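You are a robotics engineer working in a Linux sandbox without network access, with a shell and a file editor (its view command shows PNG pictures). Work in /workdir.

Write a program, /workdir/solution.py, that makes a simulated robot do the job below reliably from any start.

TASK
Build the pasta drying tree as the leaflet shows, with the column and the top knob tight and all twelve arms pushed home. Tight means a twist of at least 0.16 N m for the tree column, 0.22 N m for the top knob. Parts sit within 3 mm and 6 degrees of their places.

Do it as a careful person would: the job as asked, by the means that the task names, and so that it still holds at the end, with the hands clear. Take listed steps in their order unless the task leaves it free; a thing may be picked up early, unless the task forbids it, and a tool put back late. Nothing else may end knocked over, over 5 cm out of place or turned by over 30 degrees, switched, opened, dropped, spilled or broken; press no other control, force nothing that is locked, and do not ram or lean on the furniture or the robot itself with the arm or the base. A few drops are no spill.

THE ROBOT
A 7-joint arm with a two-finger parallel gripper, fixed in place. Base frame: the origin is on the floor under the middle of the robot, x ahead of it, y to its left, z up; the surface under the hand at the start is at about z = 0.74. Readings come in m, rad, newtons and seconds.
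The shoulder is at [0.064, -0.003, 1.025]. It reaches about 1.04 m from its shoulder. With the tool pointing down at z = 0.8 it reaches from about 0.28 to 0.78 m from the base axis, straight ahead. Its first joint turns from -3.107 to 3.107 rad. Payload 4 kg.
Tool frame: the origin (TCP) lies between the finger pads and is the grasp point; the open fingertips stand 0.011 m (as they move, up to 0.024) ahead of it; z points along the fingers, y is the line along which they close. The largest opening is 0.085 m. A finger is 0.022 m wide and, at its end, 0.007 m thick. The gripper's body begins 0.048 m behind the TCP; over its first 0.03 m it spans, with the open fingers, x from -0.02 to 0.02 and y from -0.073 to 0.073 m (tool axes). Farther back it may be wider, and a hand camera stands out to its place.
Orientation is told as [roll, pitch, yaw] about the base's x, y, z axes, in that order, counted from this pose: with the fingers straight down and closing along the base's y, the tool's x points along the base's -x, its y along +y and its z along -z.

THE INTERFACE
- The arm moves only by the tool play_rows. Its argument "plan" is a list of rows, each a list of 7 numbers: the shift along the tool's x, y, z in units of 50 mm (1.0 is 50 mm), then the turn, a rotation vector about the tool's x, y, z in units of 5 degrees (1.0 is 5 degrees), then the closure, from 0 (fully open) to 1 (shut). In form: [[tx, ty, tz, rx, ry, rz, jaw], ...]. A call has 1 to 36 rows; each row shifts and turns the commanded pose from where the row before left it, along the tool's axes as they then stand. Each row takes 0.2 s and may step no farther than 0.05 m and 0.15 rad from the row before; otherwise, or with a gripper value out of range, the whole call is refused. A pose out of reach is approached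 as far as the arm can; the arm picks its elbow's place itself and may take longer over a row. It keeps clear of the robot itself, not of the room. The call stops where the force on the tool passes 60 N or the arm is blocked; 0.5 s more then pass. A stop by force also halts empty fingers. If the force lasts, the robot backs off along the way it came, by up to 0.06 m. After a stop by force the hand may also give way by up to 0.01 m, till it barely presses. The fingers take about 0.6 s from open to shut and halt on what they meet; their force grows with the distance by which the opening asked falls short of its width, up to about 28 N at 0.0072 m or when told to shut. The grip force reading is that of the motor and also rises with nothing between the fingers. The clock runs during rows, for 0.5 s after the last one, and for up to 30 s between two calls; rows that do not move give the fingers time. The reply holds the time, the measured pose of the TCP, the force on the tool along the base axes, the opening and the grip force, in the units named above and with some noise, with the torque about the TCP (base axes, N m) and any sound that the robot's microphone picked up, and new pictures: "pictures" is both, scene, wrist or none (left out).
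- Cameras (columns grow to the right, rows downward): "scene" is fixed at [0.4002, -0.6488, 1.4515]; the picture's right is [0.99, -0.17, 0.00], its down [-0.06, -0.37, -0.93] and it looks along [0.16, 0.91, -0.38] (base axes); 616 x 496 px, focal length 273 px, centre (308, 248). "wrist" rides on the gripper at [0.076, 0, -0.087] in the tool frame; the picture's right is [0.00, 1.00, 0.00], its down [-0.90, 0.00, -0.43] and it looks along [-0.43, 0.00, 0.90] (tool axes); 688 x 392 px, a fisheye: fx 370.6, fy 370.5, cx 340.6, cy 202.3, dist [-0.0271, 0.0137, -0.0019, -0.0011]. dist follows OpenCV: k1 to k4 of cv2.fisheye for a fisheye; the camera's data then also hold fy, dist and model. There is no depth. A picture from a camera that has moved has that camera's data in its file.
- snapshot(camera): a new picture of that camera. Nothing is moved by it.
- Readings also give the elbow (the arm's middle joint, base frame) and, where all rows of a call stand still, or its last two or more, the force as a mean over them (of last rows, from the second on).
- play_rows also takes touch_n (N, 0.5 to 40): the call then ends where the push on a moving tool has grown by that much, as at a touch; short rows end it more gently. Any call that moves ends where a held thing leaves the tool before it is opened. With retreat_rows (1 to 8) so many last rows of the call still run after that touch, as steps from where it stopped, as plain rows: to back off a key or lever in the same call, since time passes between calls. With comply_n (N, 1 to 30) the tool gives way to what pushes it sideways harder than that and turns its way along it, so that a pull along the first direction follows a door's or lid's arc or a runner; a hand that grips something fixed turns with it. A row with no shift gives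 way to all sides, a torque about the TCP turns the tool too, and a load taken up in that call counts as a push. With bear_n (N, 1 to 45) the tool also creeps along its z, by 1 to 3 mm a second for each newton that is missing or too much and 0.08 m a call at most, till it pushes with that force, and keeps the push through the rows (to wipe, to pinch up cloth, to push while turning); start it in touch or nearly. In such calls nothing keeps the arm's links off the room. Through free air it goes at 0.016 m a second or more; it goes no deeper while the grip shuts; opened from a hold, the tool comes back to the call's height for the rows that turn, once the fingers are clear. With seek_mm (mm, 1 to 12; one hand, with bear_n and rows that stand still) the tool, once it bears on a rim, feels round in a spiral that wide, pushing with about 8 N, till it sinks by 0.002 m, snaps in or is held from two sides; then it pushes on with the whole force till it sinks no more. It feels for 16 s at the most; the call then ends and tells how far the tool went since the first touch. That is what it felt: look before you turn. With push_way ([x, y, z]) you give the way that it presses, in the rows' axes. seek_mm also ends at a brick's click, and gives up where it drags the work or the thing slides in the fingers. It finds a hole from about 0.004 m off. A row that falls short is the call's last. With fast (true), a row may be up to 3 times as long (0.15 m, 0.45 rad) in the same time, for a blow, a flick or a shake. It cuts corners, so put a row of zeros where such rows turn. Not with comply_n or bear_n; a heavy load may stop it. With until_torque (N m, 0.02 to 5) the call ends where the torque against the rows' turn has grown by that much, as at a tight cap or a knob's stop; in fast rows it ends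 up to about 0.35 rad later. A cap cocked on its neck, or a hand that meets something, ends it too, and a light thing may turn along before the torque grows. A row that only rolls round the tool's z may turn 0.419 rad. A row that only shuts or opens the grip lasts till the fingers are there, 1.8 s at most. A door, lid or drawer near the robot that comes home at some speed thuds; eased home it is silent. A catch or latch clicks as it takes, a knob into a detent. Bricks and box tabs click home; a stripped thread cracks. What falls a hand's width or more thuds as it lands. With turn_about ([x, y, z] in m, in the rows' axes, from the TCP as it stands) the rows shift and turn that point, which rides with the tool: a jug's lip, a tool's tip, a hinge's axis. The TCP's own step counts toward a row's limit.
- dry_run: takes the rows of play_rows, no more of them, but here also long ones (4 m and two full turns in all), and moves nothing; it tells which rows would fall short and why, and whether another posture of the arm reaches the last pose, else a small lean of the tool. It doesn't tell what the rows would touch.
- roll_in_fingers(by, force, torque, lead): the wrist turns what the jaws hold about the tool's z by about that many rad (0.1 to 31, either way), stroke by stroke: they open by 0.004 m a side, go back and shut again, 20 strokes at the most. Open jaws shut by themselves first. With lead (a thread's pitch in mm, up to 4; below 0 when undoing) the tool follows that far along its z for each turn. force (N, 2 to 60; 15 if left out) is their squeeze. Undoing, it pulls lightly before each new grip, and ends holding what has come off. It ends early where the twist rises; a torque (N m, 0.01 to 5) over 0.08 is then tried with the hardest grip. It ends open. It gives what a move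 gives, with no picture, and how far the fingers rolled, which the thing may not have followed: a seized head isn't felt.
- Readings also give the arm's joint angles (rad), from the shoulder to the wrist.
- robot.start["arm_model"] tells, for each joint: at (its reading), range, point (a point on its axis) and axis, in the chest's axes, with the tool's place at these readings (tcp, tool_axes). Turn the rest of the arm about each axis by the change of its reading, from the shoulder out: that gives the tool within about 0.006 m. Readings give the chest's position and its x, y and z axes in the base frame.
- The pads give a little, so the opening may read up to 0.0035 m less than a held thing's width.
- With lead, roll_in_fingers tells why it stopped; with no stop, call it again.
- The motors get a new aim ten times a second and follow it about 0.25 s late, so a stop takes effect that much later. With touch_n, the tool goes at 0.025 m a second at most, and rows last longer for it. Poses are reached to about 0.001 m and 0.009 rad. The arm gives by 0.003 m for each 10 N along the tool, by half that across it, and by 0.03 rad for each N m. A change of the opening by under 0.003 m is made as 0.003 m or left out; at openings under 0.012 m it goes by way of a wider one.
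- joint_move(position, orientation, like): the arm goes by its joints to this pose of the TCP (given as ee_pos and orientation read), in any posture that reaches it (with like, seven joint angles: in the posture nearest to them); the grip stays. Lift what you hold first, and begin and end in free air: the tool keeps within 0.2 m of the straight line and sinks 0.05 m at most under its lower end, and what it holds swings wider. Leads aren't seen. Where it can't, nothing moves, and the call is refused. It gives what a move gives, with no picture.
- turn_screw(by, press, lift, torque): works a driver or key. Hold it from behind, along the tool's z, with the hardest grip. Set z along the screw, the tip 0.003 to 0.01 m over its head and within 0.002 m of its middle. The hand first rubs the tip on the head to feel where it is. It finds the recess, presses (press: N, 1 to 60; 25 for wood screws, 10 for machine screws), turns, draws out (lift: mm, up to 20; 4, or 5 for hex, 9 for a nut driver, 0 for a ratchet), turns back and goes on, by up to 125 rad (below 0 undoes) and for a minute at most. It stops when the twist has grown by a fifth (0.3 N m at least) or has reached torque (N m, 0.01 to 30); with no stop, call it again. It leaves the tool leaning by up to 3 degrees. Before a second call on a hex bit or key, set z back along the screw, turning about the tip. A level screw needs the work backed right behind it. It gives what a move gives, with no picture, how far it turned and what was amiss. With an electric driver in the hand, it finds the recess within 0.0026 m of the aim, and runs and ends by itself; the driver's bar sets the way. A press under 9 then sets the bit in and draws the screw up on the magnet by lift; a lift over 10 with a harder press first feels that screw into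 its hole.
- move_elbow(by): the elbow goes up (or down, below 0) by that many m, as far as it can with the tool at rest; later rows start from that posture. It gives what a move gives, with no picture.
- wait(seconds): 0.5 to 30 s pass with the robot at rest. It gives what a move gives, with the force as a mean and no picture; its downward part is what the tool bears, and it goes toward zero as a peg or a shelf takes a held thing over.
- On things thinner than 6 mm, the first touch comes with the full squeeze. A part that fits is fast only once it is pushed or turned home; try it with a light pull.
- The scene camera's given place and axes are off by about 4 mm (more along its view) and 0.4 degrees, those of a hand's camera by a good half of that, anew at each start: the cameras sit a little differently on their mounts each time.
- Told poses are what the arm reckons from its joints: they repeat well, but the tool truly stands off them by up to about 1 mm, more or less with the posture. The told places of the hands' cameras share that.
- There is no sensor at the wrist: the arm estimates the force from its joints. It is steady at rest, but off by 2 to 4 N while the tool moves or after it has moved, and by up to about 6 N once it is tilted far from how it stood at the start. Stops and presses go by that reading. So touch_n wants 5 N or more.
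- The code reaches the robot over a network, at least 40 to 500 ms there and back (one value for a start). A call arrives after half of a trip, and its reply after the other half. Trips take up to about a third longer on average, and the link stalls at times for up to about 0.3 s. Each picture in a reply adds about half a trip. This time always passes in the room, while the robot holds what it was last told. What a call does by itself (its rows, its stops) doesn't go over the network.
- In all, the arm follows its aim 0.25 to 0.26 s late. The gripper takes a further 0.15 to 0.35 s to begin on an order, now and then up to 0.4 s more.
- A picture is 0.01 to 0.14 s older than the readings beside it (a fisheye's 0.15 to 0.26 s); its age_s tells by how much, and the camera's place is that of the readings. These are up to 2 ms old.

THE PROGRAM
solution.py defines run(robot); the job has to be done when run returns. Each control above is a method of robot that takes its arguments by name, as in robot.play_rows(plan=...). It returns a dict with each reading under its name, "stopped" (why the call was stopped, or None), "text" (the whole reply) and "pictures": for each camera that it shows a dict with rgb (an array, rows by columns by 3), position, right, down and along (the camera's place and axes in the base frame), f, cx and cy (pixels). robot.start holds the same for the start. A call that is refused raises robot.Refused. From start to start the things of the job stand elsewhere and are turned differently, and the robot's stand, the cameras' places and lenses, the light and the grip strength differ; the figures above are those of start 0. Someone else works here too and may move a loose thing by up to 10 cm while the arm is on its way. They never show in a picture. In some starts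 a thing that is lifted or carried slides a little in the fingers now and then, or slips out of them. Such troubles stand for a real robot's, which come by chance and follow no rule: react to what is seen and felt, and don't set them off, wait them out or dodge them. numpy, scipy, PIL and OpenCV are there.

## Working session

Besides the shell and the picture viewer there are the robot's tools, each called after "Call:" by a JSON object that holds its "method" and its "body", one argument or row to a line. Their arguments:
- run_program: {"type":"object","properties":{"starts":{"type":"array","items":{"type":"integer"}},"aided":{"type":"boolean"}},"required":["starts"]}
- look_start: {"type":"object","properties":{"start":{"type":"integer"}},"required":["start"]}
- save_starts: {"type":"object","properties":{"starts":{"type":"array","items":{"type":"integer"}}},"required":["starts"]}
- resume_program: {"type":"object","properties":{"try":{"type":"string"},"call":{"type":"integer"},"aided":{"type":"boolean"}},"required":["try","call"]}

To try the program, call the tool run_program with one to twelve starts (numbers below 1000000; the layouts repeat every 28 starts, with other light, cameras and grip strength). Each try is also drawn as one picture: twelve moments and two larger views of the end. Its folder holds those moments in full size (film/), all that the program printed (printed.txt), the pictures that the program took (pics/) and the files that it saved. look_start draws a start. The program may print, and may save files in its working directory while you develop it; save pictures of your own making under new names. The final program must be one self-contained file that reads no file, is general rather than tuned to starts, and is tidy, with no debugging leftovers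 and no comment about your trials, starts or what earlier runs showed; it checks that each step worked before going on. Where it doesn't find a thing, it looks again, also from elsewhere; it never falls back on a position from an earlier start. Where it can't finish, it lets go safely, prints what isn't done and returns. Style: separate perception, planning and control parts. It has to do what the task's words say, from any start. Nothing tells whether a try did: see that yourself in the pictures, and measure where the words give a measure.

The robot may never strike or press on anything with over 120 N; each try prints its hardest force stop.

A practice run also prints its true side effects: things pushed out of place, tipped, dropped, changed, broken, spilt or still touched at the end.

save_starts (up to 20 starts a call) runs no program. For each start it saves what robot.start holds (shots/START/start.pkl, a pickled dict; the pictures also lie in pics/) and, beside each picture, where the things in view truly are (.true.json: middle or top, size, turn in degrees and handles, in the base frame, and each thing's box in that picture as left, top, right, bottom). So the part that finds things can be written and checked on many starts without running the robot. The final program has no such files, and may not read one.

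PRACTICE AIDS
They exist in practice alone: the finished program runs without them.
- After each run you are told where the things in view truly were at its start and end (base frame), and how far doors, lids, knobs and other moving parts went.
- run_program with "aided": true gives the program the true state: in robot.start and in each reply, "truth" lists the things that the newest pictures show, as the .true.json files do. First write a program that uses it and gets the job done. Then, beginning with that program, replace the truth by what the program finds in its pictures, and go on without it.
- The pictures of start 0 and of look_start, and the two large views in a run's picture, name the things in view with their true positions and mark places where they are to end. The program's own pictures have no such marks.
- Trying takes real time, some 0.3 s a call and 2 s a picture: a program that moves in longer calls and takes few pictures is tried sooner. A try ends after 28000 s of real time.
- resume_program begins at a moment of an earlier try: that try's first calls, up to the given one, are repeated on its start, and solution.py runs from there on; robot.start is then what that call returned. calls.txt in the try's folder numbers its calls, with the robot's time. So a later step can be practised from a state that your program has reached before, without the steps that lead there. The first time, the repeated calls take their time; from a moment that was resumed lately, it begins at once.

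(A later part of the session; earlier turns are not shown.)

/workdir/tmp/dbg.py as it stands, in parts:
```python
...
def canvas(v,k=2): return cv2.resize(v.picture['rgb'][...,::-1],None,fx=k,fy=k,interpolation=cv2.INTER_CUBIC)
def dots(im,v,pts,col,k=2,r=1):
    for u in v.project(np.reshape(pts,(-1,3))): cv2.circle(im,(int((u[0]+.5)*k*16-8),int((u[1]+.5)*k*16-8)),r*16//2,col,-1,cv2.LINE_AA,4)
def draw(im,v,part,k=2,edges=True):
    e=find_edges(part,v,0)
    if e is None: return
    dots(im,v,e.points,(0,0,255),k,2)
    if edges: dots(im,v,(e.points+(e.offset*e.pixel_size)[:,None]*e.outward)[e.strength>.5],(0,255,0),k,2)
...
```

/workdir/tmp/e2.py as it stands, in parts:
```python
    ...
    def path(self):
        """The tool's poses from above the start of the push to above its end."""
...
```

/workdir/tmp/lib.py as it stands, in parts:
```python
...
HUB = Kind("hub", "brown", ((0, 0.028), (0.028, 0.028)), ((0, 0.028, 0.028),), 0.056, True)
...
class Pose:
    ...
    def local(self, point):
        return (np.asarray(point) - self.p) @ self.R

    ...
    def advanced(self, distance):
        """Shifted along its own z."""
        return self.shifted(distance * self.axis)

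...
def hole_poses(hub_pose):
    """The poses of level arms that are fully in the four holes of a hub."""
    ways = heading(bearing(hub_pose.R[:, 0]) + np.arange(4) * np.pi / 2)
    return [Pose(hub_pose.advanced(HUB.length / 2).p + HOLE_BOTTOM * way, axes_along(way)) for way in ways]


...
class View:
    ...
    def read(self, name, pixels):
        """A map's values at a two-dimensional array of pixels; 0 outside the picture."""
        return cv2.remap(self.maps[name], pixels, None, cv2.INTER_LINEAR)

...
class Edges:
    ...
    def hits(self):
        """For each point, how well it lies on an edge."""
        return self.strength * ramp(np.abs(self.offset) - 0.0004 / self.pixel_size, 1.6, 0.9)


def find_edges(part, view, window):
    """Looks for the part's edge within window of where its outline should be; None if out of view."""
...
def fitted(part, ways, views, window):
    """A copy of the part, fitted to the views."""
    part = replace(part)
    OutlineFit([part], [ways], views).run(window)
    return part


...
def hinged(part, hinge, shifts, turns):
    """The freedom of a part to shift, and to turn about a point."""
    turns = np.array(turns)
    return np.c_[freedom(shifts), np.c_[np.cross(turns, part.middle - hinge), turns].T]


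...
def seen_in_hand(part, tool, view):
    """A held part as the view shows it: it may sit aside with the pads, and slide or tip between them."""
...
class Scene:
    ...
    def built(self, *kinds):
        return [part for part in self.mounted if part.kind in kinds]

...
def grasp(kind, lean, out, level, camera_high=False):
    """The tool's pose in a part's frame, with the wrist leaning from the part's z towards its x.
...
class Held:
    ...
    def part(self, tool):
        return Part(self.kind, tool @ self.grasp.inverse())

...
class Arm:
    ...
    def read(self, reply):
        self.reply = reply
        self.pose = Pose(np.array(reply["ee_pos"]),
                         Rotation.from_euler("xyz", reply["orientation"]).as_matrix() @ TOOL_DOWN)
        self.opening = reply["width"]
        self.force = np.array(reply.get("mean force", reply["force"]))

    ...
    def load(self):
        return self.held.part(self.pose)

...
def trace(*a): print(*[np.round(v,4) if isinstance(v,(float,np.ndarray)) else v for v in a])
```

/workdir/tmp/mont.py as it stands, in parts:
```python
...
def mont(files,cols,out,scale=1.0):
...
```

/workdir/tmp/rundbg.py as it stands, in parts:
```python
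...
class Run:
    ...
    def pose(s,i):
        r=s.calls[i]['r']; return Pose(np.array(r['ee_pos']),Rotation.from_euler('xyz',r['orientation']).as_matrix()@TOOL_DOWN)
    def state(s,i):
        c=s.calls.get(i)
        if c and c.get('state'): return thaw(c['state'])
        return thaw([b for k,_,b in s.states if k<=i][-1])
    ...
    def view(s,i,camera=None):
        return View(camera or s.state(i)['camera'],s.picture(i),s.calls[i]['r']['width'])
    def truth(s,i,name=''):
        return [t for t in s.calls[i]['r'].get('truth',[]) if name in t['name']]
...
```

View /workdir/runs/047_start14/film.png

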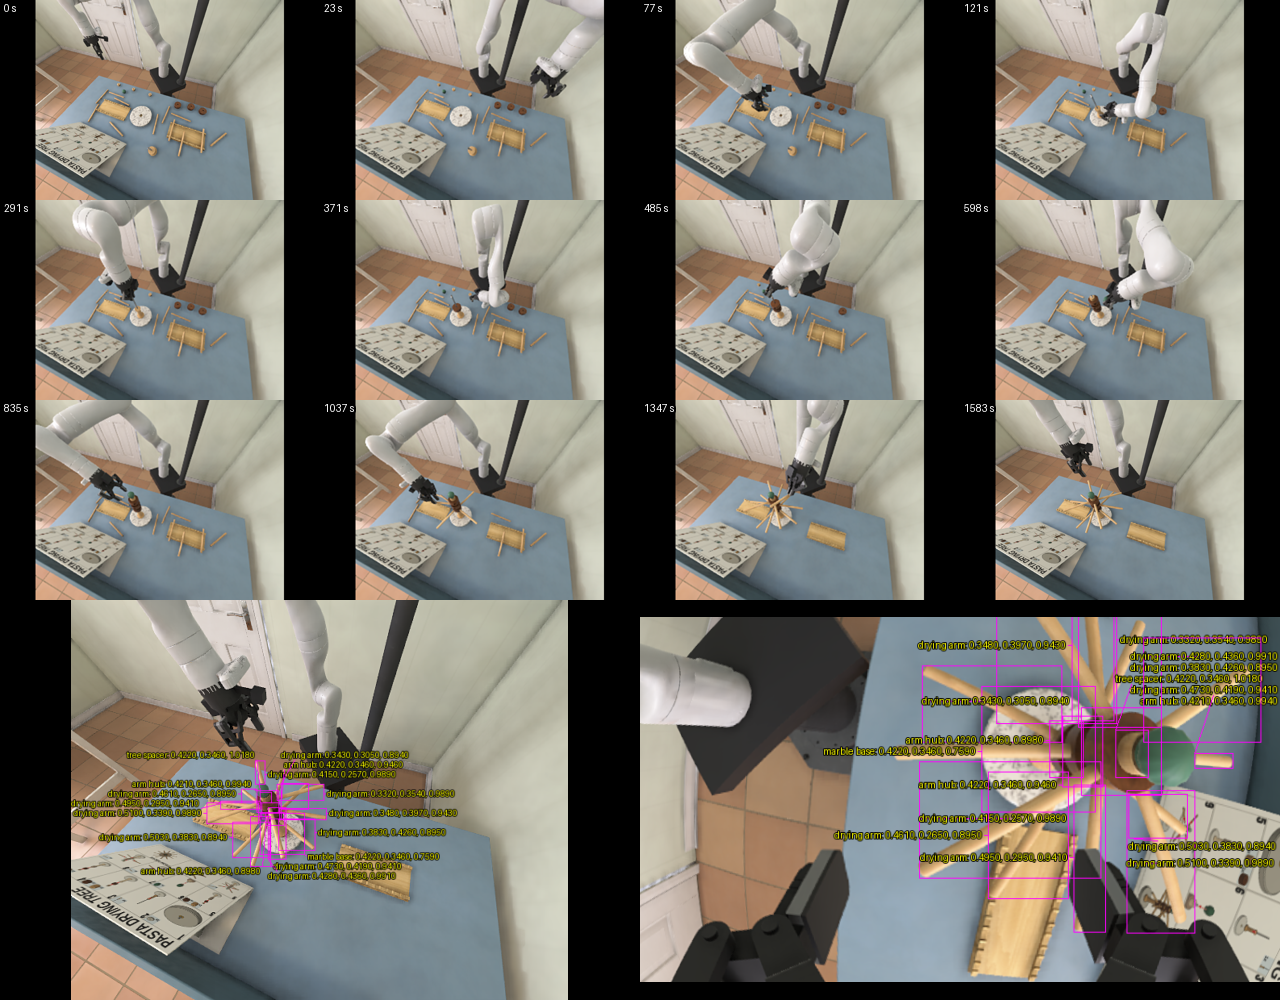

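```bash
cd /workdir && sed -n 365,398p runs/047_start15/trace.txt | cut -c1-200; sed -n 263,280p runs/047_start15/trace.txt; grep -n '!' runs/047_start1[45]/trace.txt; grep -h "held arm" runs/047_start14/trace.txt runs/047_start15/trace.txt
```

```text
[558 1471s c92]    press 14.00 at 14.74 F [-0.9  0.4 -1.2]
[559 1472s c92]    press 2.50 at 4.82 F [ 4.8  0.5 -0.1]
[560 1474s c92]    press 22.50 at 22.77 F [-2.4  0.6 -0.5]
[561 1475s c92]    press 22.50 at 22.97 F [-0.2  1.4  1. ]
[561 1475s c92] probe [-0.   0.  -1.8]
[562 1477s c92]    press 14.00 at 14.26 F [ 1.7 -0.6 -0.4]
[563 1479s c92]    press 2.50 at 5.04 F [ 5.2 -1.3 -0.7]
[564 1480s c92]    press 22.50 at 22.68 F [-1.8 -1.4 -2.1]
[565 1482s c92]    press 22.50 at 22.90 F [-0.4 -1.8 -1.1]
[565 1482s c92] probe [0.  0.  1.8]
[566 1484s c92]    press 14.00 at 14.43 F [ 0.2  0.4 -0.5]
[567 1485s c92]    press 2.50 at 4.92 F [ 4.  1. -1.]
[568 1487s c92]    press 22.50 at 22.78 F [-0.3  0.9  0.5]
[569 1488s c92]    press 22.50 at 23.14 F [-1.   1.5  0.3]
[569 1488s c92] probe [ 1.8 -0.4  0. ]
[570 1490s c92]    press 14.00 at 14.90 F [ 1.4 -1.4 -0.3]
[571 1492s c92]    press 2.50 at 4.98 F [ 6.  -0.8 -0.6]
[572 1493s c92]    press 22.50 at 22.19 F [ 1.4 -1.6 -0.8]
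[573 1494s c92]    press 22.50 at 22.79 F [ 2.1 -1.5 -0.4]
[573 1494s c92] probe [-1.8  0.4  0. ]
[574 1496s c92]    press 14.00 at 14.28 F [ 0.4  0.6 -0.3]
[575 1498s c92]    press 2.50 at 4.80 F [ 3.2  0.5 -0.8]
[576 1499s c92]    press -2.50 at 0.33 F [5.  0.4 0.3]
[577 1501s c92]    press -6.50 at -2.92 F [ 5.6 -0.3  0.8]
[578 1503s c92]    press 3.50 at 4.74 F [ 1.2 -0.2 -1. ]
[579 1505s c92]    press -5.50 at -2.41 F [ 3.7 -0.  -0.7]
[580 1506s c92]    press -3.41 at -0.47 F [4.4 0.5 0.1]
[583 1511s c92]    hanging 0.02 -0.28 3.50 -0.47
[591 1524s c92]    sighted tree 0.87 [ 0.1  0.7 -0.8]
[591 1524s c92]    sighted tree 0.87 [-0.6 -0.8  0.9]
[591 1524s c92]    sighted tree 0.72 [ 0.1  0.9 -0.5]
[591 1524s c92]    sighted tree 0.83 [-0.6  1.1 -0.9]
[591 1524s c92]    hanging 0.80 -0.39 2.49 -0.98
[591 1524s c92]    hanging 0.86 -0.19 3.65 1.82
[431 1212s c77]    hanging 0.19 6.98 3.75 0.11
[439 1227s c77]    sighted tree 0.90 [-0.   0.3 -0.3]
[439 1227s c77]    sighted tree 0.81 [ 0.3  0.8 -0.3]
[439 1227s c77]    sighted tree 0.80 [-0.1  0.8 -0.6]
[439 1227s c77]    sighted tree 0.77 [-0.7  0.1 -0.3]
[439 1227s c77]    hanging 0.94 -0.72 2.24 -1.33
[439 1227s c77]    hanging 0.97 -0.29 2.82 0.79
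[439 1227s c77]    hanging 0.97 0.18 3.36 -1.78
[439 1227s c77]    hanging 0.93 -0.27 3.00 -2.21
[439 1227s c77]    hanging 0.02 -0.24 3.45 0.63
[439 1227s c77]    hanging 0.92 -0.64 4.07 1.90
[439 1227s c77]    hanging 0.85 -0.36 3.68 -0.18
[439 1227s c77]    hanging 0.02 -0.19 3.42 0.66
[439 1227s c77]    hanging 0.05 -1.18 3.65 -0.57
[439 1227s c77]    hanging 0.06 -0.31 3.42 2.31
[439 1227s c77]    hanging 0.07 -3.44 3.76 0.19
[439 1227s c77]    hanging 0.06 2.33 3.38 0.56
[439 1227s c77] STEP fitting arm 3 of the middle hub
runs/047_start14/trace.txt:18:[52 291s c37]    ! roll_in_fingers stopped: the twist at the wrist rose to the torque asked for
runs/047_start14/trace.txt:138:[212 808s c55]    ! roll_in_fingers stopped: the twist at the wrist rose to the torque asked for
runs/047_start14/trace.txt:359:[513 1399s c88]    ! play_rows heard: thud
runs/047_start15/trace.txt:18:[49 285s c39]    ! roll_in_fingers stopped: the twist at the wrist rose to the torque asked for
runs/047_start15/trace.txt:153:[271 892s c57]    ! roll_in_fingers stopped: the twist at the wrist rose to the torque asked for
[239 864s c61] held arm 0.95 0.99 foot [ 0.7  0.5 -0.2] tip -0.12 12.00
[258 899s c63] held arm 0.98 0.99 foot [-0.5 -0.2  0.1] tip -0.00 12.00
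[277 936s c66] held arm 0.29 1.00 foot [0.8 0.7 0. ] tip 0.14 12.00
[299 977s c68] held arm 0.27 0.50 foot [-0.3  1.2  0.3] tip 0.00 11.50
[323 1025s c71] held arm 0.64 0.65 foot [ 2.7  0.4 -2. ] tip -0.48 12.00
[342 1063s c74] held arm 0.27 0.91 foot [ 0.2  1.1 -0.2] tip -0.19 12.00
[365 1109s c77] held arm 0.94 0.95 foot [0.3 0.2 0.6] tip 0.30 12.00
[389 1162s c78] held arm 0.38 0.90 foot [ 1.5  0.8 -0.2] tip -0.01 12.00
[413 1209s c81] held arm 0.52 0.90 foot [-0.9 -0.2  0.2] tip -0.03 12.00
[433 1245s c82] held arm 0.43 0.96 foot [ 1.5 -0.5  0.3] tip 0.25 12.00
[455 1290s c84] held arm 0.41 0.78 foot [ 2.  -0.2  0.1] tip 0.08 11.50
[486 1348s c86] held arm 0.35 0.46 foot [11.8  3.2 24.9] tip 14.21 11.50
[503 1381s c87] held arm 0.26 0.73 foot [ 6.3  0.9 -4.5] tip -2.41 11.50
[593 1555s c101] held arm 0.13 0.75 foot [ 1.9  0.9 -0.4] tip -0.14 11.50
[299 948s c61] held arm 0.99 1.00 foot [-0.1 -0.1 -0. ] tip -0.14 11.90
[321 994s c65] held arm 0.90 0.99 foot [-0.2  0.8 -0.3] tip -0.18 11.60
[343 1033s c67] held arm 0.74 0.97 foot [ 0.4  0.5 -0.7] tip -0.26 11.60
[363 1079s c69] held arm 0.86 0.97 foot [-0.5  0.2 -0.4] tip -0.18 11.60
[382 1116s c71] held arm 0.55 0.96 foot [ 0.6  0.6 -0.4] tip -0.11 11.60
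[405 1161s c73] held arm 0.18 0.21 foot [-1.2  0.4 -1.3] tip -0.88 11.60
[422 1196s c76] held arm 0.53 0.60 foot [-0.8 -0.2  0.3] tip -0.04 11.60
[451 1257s c81] held arm 0.93 0.97 foot [ 0.   0.3 -0.4] tip -0.15 11.90
[471 1297s c82] held arm 0.92 0.95 foot [-0.1 -0.3 -0.3] tip -0.11 11.90
[490 1336s c85] held arm 0.91 0.93 foot [ 0.3 -0.2 -0.4] tip -0.13 11.90
[512 1380s c87] held arm 0.20 0.83 foot [ 2.4  1.6 -1.4] tip -0.30 11.60
[534 1424s c90] held arm 0.38 0.76 foot [ 0.2 -1.4 -0.3] tip -0.07 11.60
[554 1463s c91] held arm 0.40 0.80 foot [5.3 1.1 2.6] tip -0.00 11.90
[621 1586s c99] held arm 0.25 0.89 foot [-0.7  1.3 -0. ] tip -0.03 11.90
```

```bash
cd /workdir && sed -n 352,366p runs/047_start15/trace.txt | cut -c1-200; cat > tmp/t_v.py <<'E'
import sys; sys.path.insert(0,'/workdir/tmp')
from rundbg import *
lib.trace=lambda *a:None
ims=[]
for name,i in [a.split(':') for a in sys.argv[1:]]:
    r=Run(name); i=int(i); v=r.view(i); st=r.state(i); im=canvas(v,2)
    if st['held']:
        tool=r.pose(i); e=st['held'].part(tool); 
        ed=find_edges(e,v,0)
        if ed: dots(im,v,ed.points[::2],(255,0,0),2,2)
        f=seen_in_hand(e,tool,v); draw(im,v,f,2,False); print(i,'grasp',st['held'].grasp.p,'support',f.support,'foot shift in part',e.pose.local(f.pose.p)*1e3)
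    for h in st['scene'].built(HUB):
        for hole in hole_poses(h.pose): dots(im,v,hole.advanced(0.0185).p,(0,255,255),2,3)
    ims.append(im)
mont(ims,2,'/workdir/tmp/a.png',0.7)
E
python3 tmp/t_v.py 047_start15:554 047_start15:583 047_start14:503 047_start14:515
```

```text
[538 1432s c90]    press 2.50 at 2.68 F [ 0.  -0.2 -0.5]
[539 1433s c90]    press -2.50 at -1.32 F [ 4.8  0.1 -0.1]
[540 1434s c90]    press -2.32 at -1.26 F [ 3.4 -0.6  0.2]
[543 1438s c90]    hanging 0.67 0.19 3.53 0.15
[543 1438s c90] STEP fitting arm 4 of the top hub
[543 1438s c90] pick arm -0.21 lean 2.17 [ 21.9   0.  131.2]
[547 1449s c91] refit arm 1.00 [-1.2 -1.7  0. ] [0.0495 0.7996 0.746 ]
[547 1449s c91]    anew -0.12 26.00 lean 2.02 [ 22.3   0.  134.3]
[554 1463s c91] held arm 0.40 0.80 foot [5.3 1.1 2.6] tip -0.00 11.90
[554 1463s c91]    sighted tree 0.85 [-0.5 -0.4  0.3]
[554 1463s c91]    hole 0.47 0.79 -2.00 1.60
[557 1469s c92]    press 22.50 at 23.07 F [ 1.  -0.3 -0.2]
[557 1469s c92] probe [0. 0. 0.]
[558 1471s c92]    press 14.00 at 14.74 F [-0.9  0.4 -1.2]
[559 1472s c92]    press 2.50 at 4.82 F [ 4.8  0.5 -0.1]
554 grasp [0.0218 0.     0.1348] support 0.8037982272537177 foot shift in part [-0.0558  1.0721  5.8787]
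503 grasp [0.0225 0.     0.0845] support 0.7297108075890625 foot shift in part [3.1908 0.9247 7.0643]
```

View /workdir/tmp/a.png

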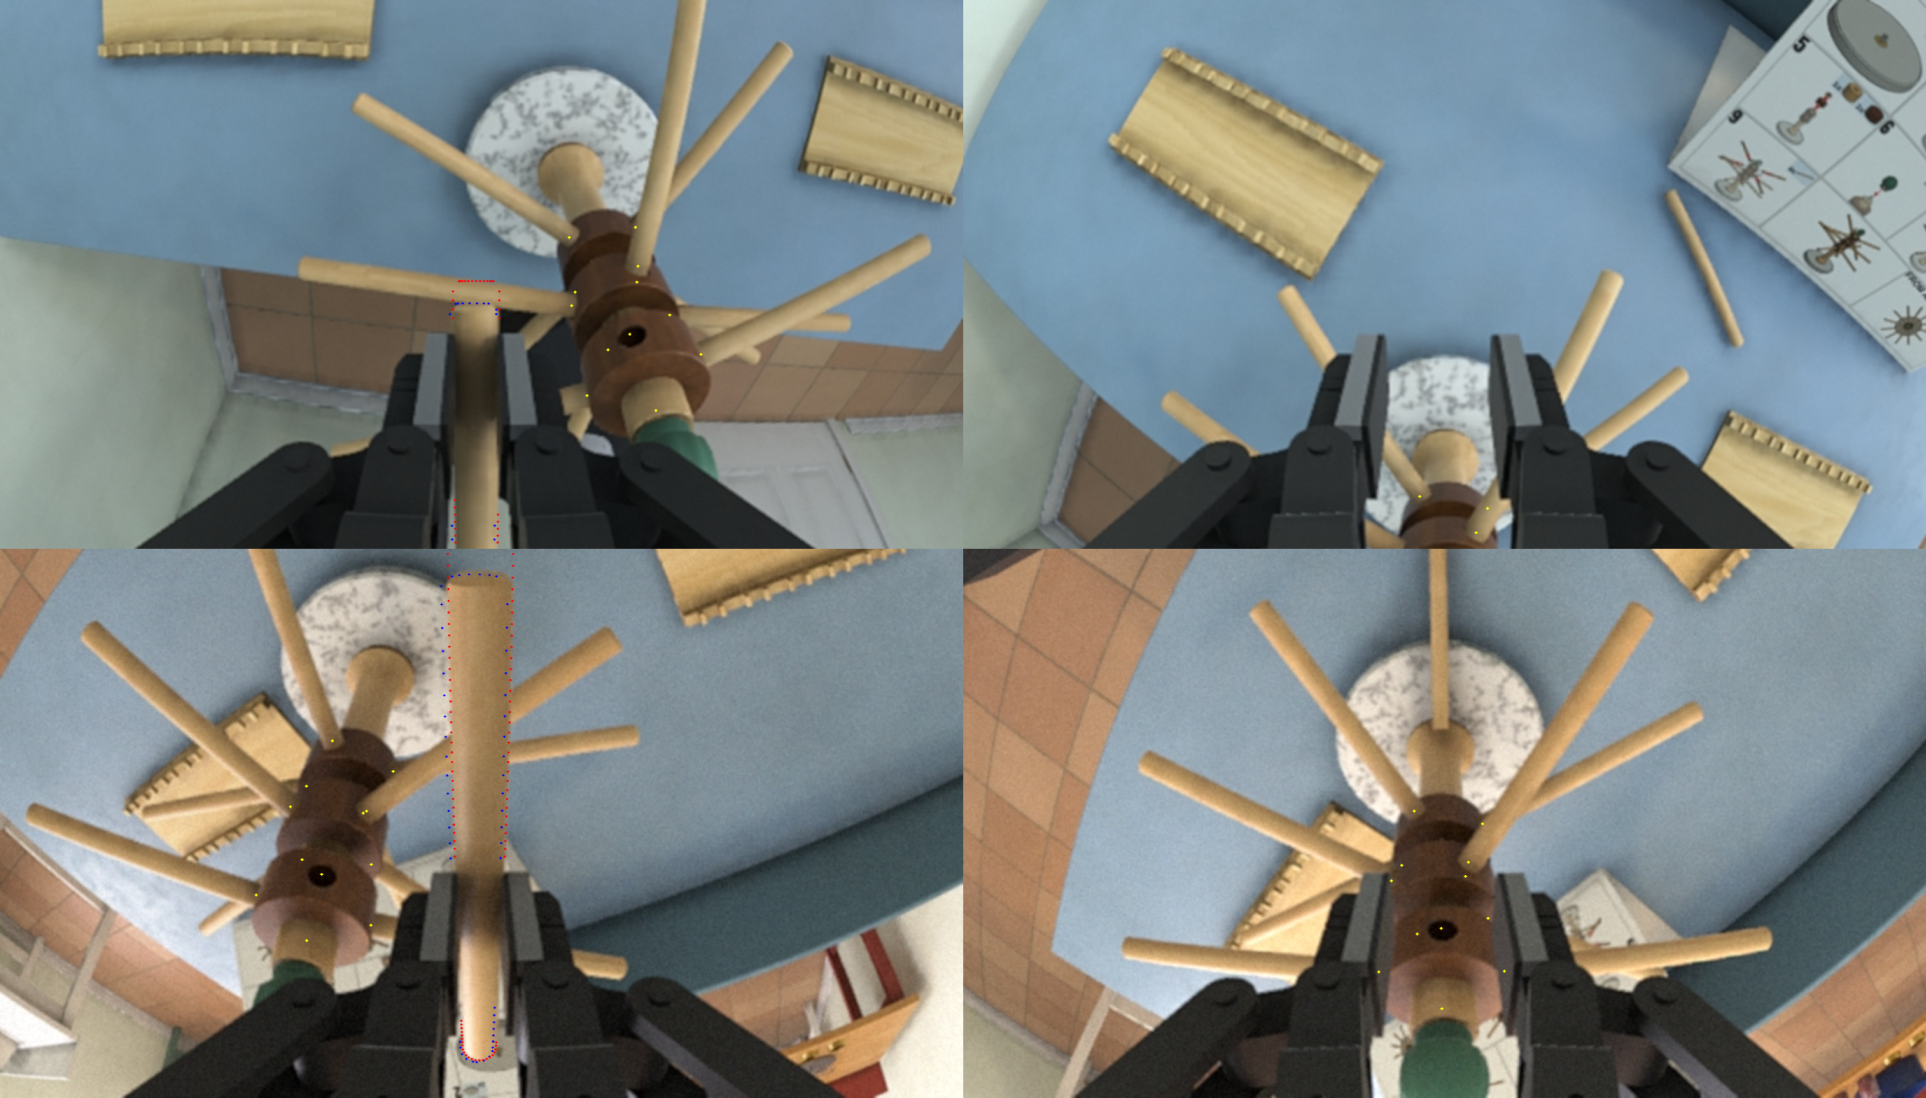

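```bash
cd /workdir && cat > tmp/mk_held.py <<'E'
import sys,re; sys.path.insert(0,'/workdir/tmp')
from rundbg import *
lib.trace=lambda *a:None
out=[]
for d in sorted(glob.glob('/workdir/runs/0[4-9]*')):
    try: lines=open(d+'/trace.txt').read().split('\n')
    except FileNotFoundError: continue
    r=Run(d.split('/')[-1])
    for n,l in enumerate(lines):
        if 'held arm' in l:
            i=int(l[1:].split()[0])
            if i not in r.files or not r.calls[i].get('state'): continue
            try: st=r.state(i)
            except Exception as e: continue
            if not st['held']: continue
            e=st['held'].part(r.pose(i))
            ts=[t for t in r.truth(i,'drying') if np.linalg.norm(t['centre']-e.middle)<0.03]
            t=e.pose.local(ts[0]['centre'])-(0,0,0.08) if ts else None
            press=[]
            for m in lines[n+1:]:
                if 'STEP' in m or 'TROUBLE' in m or 'hanging' in m: break
                if 'press' in m: press.append(m.split('press')[1].split('[')[0].replace('F','')+m.split('[')[-1].split()[0])
            out.append((d.split('/')[-1],i,t,l,press))
            print(d.split('/')[-1],i,'grasp',(st['held'].grasp.p*1e3).round(),'true',None if t is None else (t*1e3).round(1),l.split('held arm')[1],len(press))
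pickle.dump(out,open('/workdir/tmp/held.pkl','wb'))
E
python3 tmp/mk_held.py
```

```text
041_start0 251 grasp [22.  0. 94.] true [-0.9  0.5 -1.1]  0.86 0.86 [-0.4 -0.   0.2] 0.14 0
041_start0 270 grasp [16.  0. 95.] true [ 0.3 -0.6 -1.4]  0.92 0.90 [-0.6  0.   1.7] 0.85 0
041_start1 331 grasp [15.  0. 95.] true [-0.1  0.1  1.6]  0.75 0.75 [ 0.2 -0.   0.9] -0.11 0
041_start1 350 grasp [15.  0. 95.] true [-0.9  0.   0.8]  0.95 0.95 [ 0.6 -0.  -0.3] -1.64 0
041_start2 421 grasp [21.  0. 95.] true [-0.6 -0.4 -0.9]  0.25 0.96 [-1.3 -0.  -0.2] -0.09 0
041_start2 440 grasp [ 22.   0. 114.] true [ 2.3  0.3 -0.7]  0.25 0.89 [-2.8 -0.   1.5] -0.34 0
041_start2 473 grasp [22.  0. 99.] true [ 2.  -0.2  0.1]  0.25 0.68 [-0.6 -0.   4.6] 1.94 0
041_start2 492 grasp [21.  0. 92.] true [0.6 0.3 0.9]  0.28 0.30 [-0.4  0.   0.5] -0.04 0
041_start2 526 grasp [21.  0. 95.] true [-1.2  0.5  0.9]  0.86 0.80 [-0.2 -0.   2.4] 1.81 0
041_start2 545 grasp [16.  0. 96.] true [ 0.1 -0.4  0.3]  0.95 0.92 [ 0.1 -0.   3.4] 2.31 0
041_start2 565 grasp [ 20.   0. 110.] true None  0.69 0.69 [ 1.4 -0.   4.8] 3.14 0
041_start2 585 grasp [22.  0. 94.] true [-0.3  0.1  1.8]  0.72 0.74 [ 0.6  0.  -0. ] -1.49 0
041_start2 605 grasp [21.  0. 95.] true None  0.90 0.94 [-1.  -0.  -2.4] -2.08 0
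041_start2 624 grasp [ 22.   0. 128.] true [ 3.9 -0.3  0.5]  0.25 0.88 [-0.9 -0.   4.7] 2.31 0
041_start2 646 grasp [16.  0. 95.] true [-0.7 -0.  -0.4]  0.84 0.90 [-0.7  0.   0.4] 0.44 0
041_start2 671 grasp [16.  0. 95.] true None  0.37 0.45 [5.8 0.  6.6] 3.54 0
041_start2 694 grasp [24.  0. 99.] true [-0.6 -0.1  1.2]  0.57 0.61 [0.9 0.  1.1] 2.36 0
041_start3 395 grasp [15.  0. 95.] true [-0.5 -0.  -0.3]  0.74 0.61 [-0.3 -0.  -1. ] 1.07 0
042_start4 318 grasp [22.  0. 87.] true [-0.2 -0.1  0.4]  0.77 0.99 foot [ 0.7  0.4 -0.6] tip -0.12 12.00 8
042_start4 342 grasp [22.  0. 87.] true [-1.2 -0.4  0.2]  0.56 0.96 foot [ 0.7 -0.7  1.8] tip 1.06 11.50 8
042_start4 365 grasp [18.  0. 90.] true [-0.5  0.4 -0.5]  0.94 1.00 foot [-0.7 -0.4 -0.1] tip -0.14 11.50 8
042_start4 387 grasp [17.  0. 84.] true [-0.6  0.   0.7]  0.43 0.97 foot [ 0.2  0.6 -0.2] tip -0.07 12.00 5
042_start4 406 grasp [21.  0. 85.] true [-0.1  0.2  0.8]  0.87 0.85 foot [ 0.6 -0.1 -0.2] tip -0.17 12.00 5
042_start4 430 grasp [22.  0. 85.] true [ 2.1 -0.  -0.3]  0.26 0.93 foot [-0.7  0.7 -1.6] tip -0.66 12.00 8
042_start4 458 grasp [22.  0. 84.] true [ 0.3 -0.3  0.6]  0.55 0.89 foot [ 0.8 -0.2 -0.7] tip -0.26 12.00 5
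042_start4 482 grasp [17.  0. 85.] true None  0.19 0.70 foot [-0.7  1.  -0.5] tip -0.38 11.50 5
042_start4 511 grasp [17.  0. 88.] true [ 0.   0.3 -0.5]  0.78 0.85 foot [-0.7 -0.7 -0.5] tip -0.41 11.50 20
042_start4 550 grasp [21.  0. 88.] true None  0.73 0.86 foot [0.5 0.  0.5] tip 0.12 12.00 5
042_start4 573 grasp [ 22.   0. 120.] true [0.4 0.2 0.2]  0.75 0.87 foot [ 1.3  0.8 -1. ] tip -0.28 12.00 33
042_start5 244 grasp [22.  0. 85.] true [0.3 0.8 1.8]  0.26 1.00 foot [-0.   0.9 -0.3] tip -0.16 11.50 8
042_start5 267 grasp [ 18.   0. 102.] true None  0.25 0.93 foot [0.3 0.3 0.4] tip 0.17 11.90 8
042_start5 289 grasp [22.  0. 85.] true [3.6 0.2 0.3]  0.25 0.89 foot [-2.1  0.2 -2.2] tip -1.12 11.90 5
042_start5 308 grasp [22.  0. 85.] true [ 3.   0.6 -0.2]  0.25 0.57 foot [1.7 0.9 5.2] tip 3.72 11.90 0
042_start5 354 grasp [22.  0. 85.] true [-0.1 -0.   0.1]  0.25 0.52 foot [4.5 0.8 9.9] tip 6.97 11.50 0
042_start5 390 grasp [22.  0. 90.] true [ 0.2 -0.  -0.1]  0.25 0.25 foot [ 0.4 -0.3 -0.2] tip -0.05 11.50 0
042_start5 406 grasp [17.  0. 85.] true [-0.1 -0.7 -1.1]  0.98 1.00 foot [ 0.   0.4 -0.3] tip -0.20 11.50 5
042_start5 429 grasp [22.  0. 85.] true [ 0.2  0.4 -0.3]  0.73 0.74 foot [0.5 0.1 0.1] tip 0.07 11.50 5
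042_start5 452 grasp [21.  0. 85.] true None  0.54 0.95 foot [-1.1  0.5 -2.1] tip -0.85 11.90 8
042_start5 479 grasp [22.  0. 85.] true None  0.27 0.87 foot [-1.2  1.1 -2.6] tip -1.21 11.90 8
042_start5 508 grasp [21.  0. 84.] true [ 2.5 -0.9  0. ]  0.61 0.90 foot [-0.6  0.8 -1.2] tip -0.35 11.50 8
042_start5 534 grasp [22.  0. 85.] true [ 3.8 -0.   2.9]  0.10 0.89 foot [ 0.2  1.6 -3.2] tip -1.38 11.90 0
042_start5 598 grasp [22.  0. 85.] true [ 3.4 -0.4  1.4]  0.48 0.93 foot [-1.3  1.3 -2.8] tip -1.26 11.90 8
042_start5 621 grasp [17.  0. 84.] true [ 0.  -0.3 -1.2]  0.85 0.87 foot [-0.5 -0.1  0. ] tip -0.05 11.50 14
042_start5 653 grasp [22.  0. 85.] true [-0.6  1.   0. ]  0.70 0.73 foot [-0.2  0.5 -0. ] tip -0.01 11.50 5
044_start31 252 grasp [18.  0. 85.] true [-0.2 -0.6  1.2]  0.96 1.00 foot [ 0.2  0.3 -0.5] tip -0.23 11.50 5
044_start31 271 grasp [22.  0. 85.] true [2.3 0.7 0.8]  0.57 0.99 foot [-0.1  0.1 -2. ] tip -0.74 12.00 11
044_start31 296 grasp [17.  0. 86.] true [0.3 0.2 0.8]  0.98 1.00 foot [ 0.2  0.1 -0.5] tip -0.12 11.50 5
044_start31 323 grasp [21.  0. 85.] true [ 2.1  0.1 -0.1]  0.54 0.96 foot [-1.1 -0.1 -1. ] tip -0.47 12.00 11
044_start31 349 grasp [17.  0. 84.] true [-0.2 -0.7 -0.3]  0.87 0.96 foot [-0.9 -0.4 -0.4] tip -0.33 11.50 5
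044_start31 370 grasp [ 17.   0. 102.] true [-0.2  0.3  2.1]  0.56 0.85 foot [ 1.3  0.1 -1.1] tip -0.38 12.00 5
044_start31 389 grasp [21.  0. 85.] true None  0.32 0.95 foot [-0.7  0.8 -1.5] tip -0.66 12.00 5
044_start31 408 grasp [17.  0. 85.] true [ 0.2  0.2 -0.5]  0.76 0.95 foot [-0.7  0.4 -0.4] tip -0.26 11.50 5
044_start31 428 grasp [17.  0. 85.] true [ 0.3 -0.6 -0.2]  0.94 0.94 foot [-0.1 -0.1 -0.5] tip -0.24 11.50 5
044_start31 449 grasp [17.  0. 85.] true None  0.95 0.95 foot [-0.1  0.1 -0.6] tip -0.30 12.00 5
044_start31 470 grasp [22.  0. 91.] true [-0.9  0.2 -0.3]  0.89 0.90 foot [-0.5  0.7  0.1] tip -0.00 12.00 8
044_start31 493 grasp [ 24.   0. 106.] true None  0.41 0.89 foot [ 0.6 -2.5 -0.3] tip 0.18 11.50 8
044_start33 363 grasp [22.  0. 85.] true [ 0.2 -0.1 -0.2]  0.98 0.99 foot [0.  0.5 0.1] tip 0.04 11.60 5
044_start33 384 grasp [22.  0. 85.] true [-0.2 -0.2 -1.8]  0.11 0.94 foot [-1.3  1.3  0.2] tip 0.04 11.60 5
044_start33 405 grasp [ 18.   0. 103.] true None  0.94 0.98 foot [ 0.5 -0.8  0.3] tip 0.09 12.00 8
044_start33 428 grasp [22.  0. 85.] true [0.1 0.3 1.5]  0.19 0.77 foot [ 0.1  0.8 -0.4] tip -0.15 12.00 5
044_start33 448 grasp [22.  0. 85.] true [-0.1  0.2  0.6]  0.74 0.94 foot [-0.1 -0.9 -0.5] tip -0.25 12.00 5
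044_start33 467 grasp [21.  0. 85.] true [ 0.1  0.3 -0.3]  0.94 0.94 foot [0.3 0.1 0. ] tip 0.12 12.00 5
044_start33 486 grasp [22.  0. 85.] true None  0.06 0.67 foot [-1.8  1.3  0.1] tip -0.20 12.00 8
044_start33 509 grasp [22.  0. 84.] true [ 0.2 -0.1  2.2]  0.84 0.88 foot [ 0.5  0.2 -0.8] tip -0.31 12.00 5
044_start33 529 grasp [23.  0. 84.] true None  0.07 0.89 foot [-1.8  1.5 -0.1] tip -0.36 12.00 5
044_start33 581 grasp [18.  0. 85.] true [-0.6  0.2  1.2]  0.19 0.75 foot [ 1.4  1.2 -0.5] tip -0.15 11.60 8
044_start33 604 grasp [ 17.   0. 136.] true [-1.3 -0.4  1.3]  0.89 0.91 foot [ 0.3 -0.5  0.1] tip 0.02 11.60 8
044_start33 706 grasp [ 21.   0. 150.] true [-1.  -0.1  0.1]  0.87 0.89 foot [-0.4  0.2  0.7] tip -0.26 11.60 5
046_start10 168 grasp [22.  0. 88.] true [0.3 0.2 0.8]  0.95 0.98 foot [-0.4 -0.7 -0.5] tip -0.26 12.00 0
046_start8 126 grasp [ 22.   0. 135.] true [ 0.  -0.1  0.6]  0.58 0.96 foot [-0.8 -1.3 -0.4] tip -0.21 11.60 0
046_start8 319 grasp [22.  0. 85.] true [-0.1  0.  -0.5]  0.93 0.94 foot [ 0.4 -0.1 -0.5] tip -0.18 12.00 0
047_start14 239 grasp [23.  0. 85.] true None  0.95 0.99 foot [ 0.7  0.5 -0.2] tip -0.12 12.00 5
047_start14 258 grasp [21.  0. 86.] true None  0.98 0.99 foot [-0.5 -0.2  0.1] tip -0.00 12.00 5
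047_start14 277 grasp [22.  0. 85.] true None  0.29 1.00 foot [0.8 0.7 0. ] tip 0.14 12.00 8
047_start14 299 grasp [17.  0. 85.] true None  0.27 0.50 foot [-0.3  1.2  0.3] tip 0.00 11.50 8
047_start14 323 grasp [ 22.   0. 121.] true None  0.64 0.65 foot [ 2.7  0.4 -2. ] tip -0.48 12.00 5
047_start14 342 grasp [22.  0. 85.] true None  0.27 0.91 foot [ 0.2  1.1 -0.2] tip -0.19 12.00 8
047_start14 365 grasp [22.  0. 85.] true None  0.94 0.95 foot [0.3 0.2 0.6] tip 0.30 12.00 8
047_start14 389 grasp [18.  0. 85.] true None  0.38 0.90 foot [ 1.5  0.8 -0.2] tip -0.01 12.00 5
047_start14 413 grasp [23.  0. 87.] true None  0.52 0.90 foot [-0.9 -0.2  0.2] tip -0.03 12.00 5
047_start14 433 grasp [22.  0. 85.] true None  0.43 0.96 foot [ 1.5 -0.5  0.3] tip 0.25 12.00 8
047_start14 455 grasp [23.  0. 85.] true None  0.41 0.78 foot [ 2.  -0.2  0.1] tip 0.08 11.50 12
047_start14 486 grasp [ 23.   0. 120.] true None  0.35 0.46 foot [11.8  3.2 24.9] tip 14.21 11.50 0
047_start14 503 grasp [22.  0. 85.] true None  0.26 0.73 foot [ 6.3  0.9 -4.5] tip -2.41 11.50 8
047_start14 593 grasp [22.  0. 85.] true None  0.13 0.75 foot [ 1.9  0.9 -0.4] tip -0.14 11.50 5
047_start15 299 grasp [22.  0. 85.] true None  0.99 1.00 foot [-0.1 -0.1 -0. ] tip -0.14 11.90 8
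047_start15 321 grasp [18.  0. 85.] true None  0.90 0.99 foot [-0.2  0.8 -0.3] tip -0.18 11.60 8
047_start15 343 grasp [17.  0. 85.] true None  0.74 0.97 foot [ 0.4  0.5 -0.7] tip -0.26 11.60 5
047_start15 363 grasp [17.  0. 85.] true None  0.86 0.97 foot [-0.5  0.2 -0.4] tip -0.18 11.60 5
047_start15 382 grasp [17.  0. 85.] true None  0.55 0.96 foot [ 0.6  0.6 -0.4] tip -0.11 11.60 8
047_start15 405 grasp [22.  0. 84.] true None  0.18 0.21 foot [-1.2  0.4 -1.3] tip -0.88 11.60 0
047_start15 422 grasp [ 23.   0. 156.] true None  0.53 0.60 foot [-0.8 -0.2  0.3] tip -0.04 11.60 5
047_start15 451 grasp [22.  0. 85.] true None  0.93 0.97 foot [ 0.   0.3 -0.4] tip -0.15 11.90 5
047_start15 471 grasp [21.  0. 85.] true None  0.92 0.95 foot [-0.1 -0.3 -0.3] tip -0.11 11.90 5
047_start15 490 grasp [22.  0. 85.] true None  0.91 0.93 foot [ 0.3 -0.2 -0.4] tip -0.13 11.90 8
047_start15 512 grasp [ 23.   0. 117.] true None  0.20 0.83 foot [ 2.4  1.6 -1.4] tip -0.30 11.60 8
047_start15 534 grasp [ 23.   0. 117.] true None  0.38 0.76 foot [ 0.2 -1.4 -0.3] tip -0.07 11.60 5
047_start15 554 grasp [ 22.   0. 135.] true None  0.40 0.80 foot [5.3 1.1 2.6] tip -0.00 11.90 24
047_start15 621 grasp [22.  0. 86.] true None  0.25 0.89 foot [-0.7  1.3 -0. ] tip -0.03 11.90 29
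```

```bash
cd /workdir && cat > tmp/t_h0.py <<'E'
import sys,re; sys.path.insert(0,'/workdir/tmp')
from rundbg import *
lib.trace=lambda *a:None
rows=pickle.load(open('/workdir/tmp/held.pkl','rb')); runs={}; ims=[]
def stretches(part,v):
    e=find_edges(part,v,0)
    s=np.digitize(part.pose.local(e.points)[:,2],(0.002,0.03,0.13,0.158))
    return ' '.join(f"{e.hits[s==i].mean():.2f}({np.sum(s==i):2d})" if np.sum(s==i) else '   -    ' for i in range(5))
for name,i,t,l,press in rows:
    if name<'042': continue
    r=runs.setdefault(name,Run(name)); st=r.state(i); tool=r.pose(i); e=st['held'].part(tool); v=r.view(i)
    side,across,fw=tool.R.T; pads=tool.advanced(0.018).p; part=e
    shifts = [0.001 * across, 0.002 * part.pose.axis, 0.0008 * np.cross(across, part.pose.axis)]
    turns = [0.02 * across, 0.005 * np.cross(across, part.pose.axis)]
    f=fitted(e,hinged(e,pads,shifts,turns),[v],0.005)
    if f.support<0.7:
        print(len(ims),name,i,'%.2f'%f.support,stretches(f,v),(e.pose.local(f.middle)-(0,0,.08))*1e3,None if t is None else (t*1e3).round(1))
        im=canvas(v,2); draw(im,v,f,2); im=im[:,560:800].copy(); cv2.putText(im,str(len(ims)),(5,25),0,1,(255,255,255),2); ims.append(im)
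mont(ims,8,'/workdir/tmp/a.png',1)
E
python3 tmp/t_h0.py
```

```text
0 042_start5 308 0.56 0.31(12) 0.00(12) 0.58(38) 1.00(24) 1.00(15) [ 0.3759  0.0745 -0.2453] [ 3.   0.6 -0.2]
1 044_start33 486 0.67 0.85(13) 0.01(12) 0.60(37) 0.86(24) 0.94(15) [ 0.0115  1.3187 -1.7452] None
2 047_start14 299 0.50 0.67(13) 0.25(16) 0.58(28) 0.88(24) 1.00(15) [-0.2251  1.1074 -0.3735] None
3 047_start14 323 0.65 1.00(13) 0.84(24) 0.93(25) 0.89(24) 0.40(15) [-0.0618 -0.0452  3.3286] None
4 047_start14 486 0.35 0.74(10) 0.83(12) 0.10(27) 0.73(24) 1.00(15) [-0.5945  2.3666  1.2636] None
5 047_start14 503 0.36 0.68(13) 0.11(17) 0.91(32) 0.92(24) 1.00(15) [-0.2865  1.0309  0.6743] None
6 047_start15 405 0.21 0.30(13) 1.00(13) 0.14(39) 0.00(24) 0.00(15) [ 0.306   0.3841 -0.9709] None
7 047_start15 422 0.60 0.62(13) 0.75(24) 0.45(43)    -     0.90( 9) [ 0.026   0.0036 -0.7935] None
```

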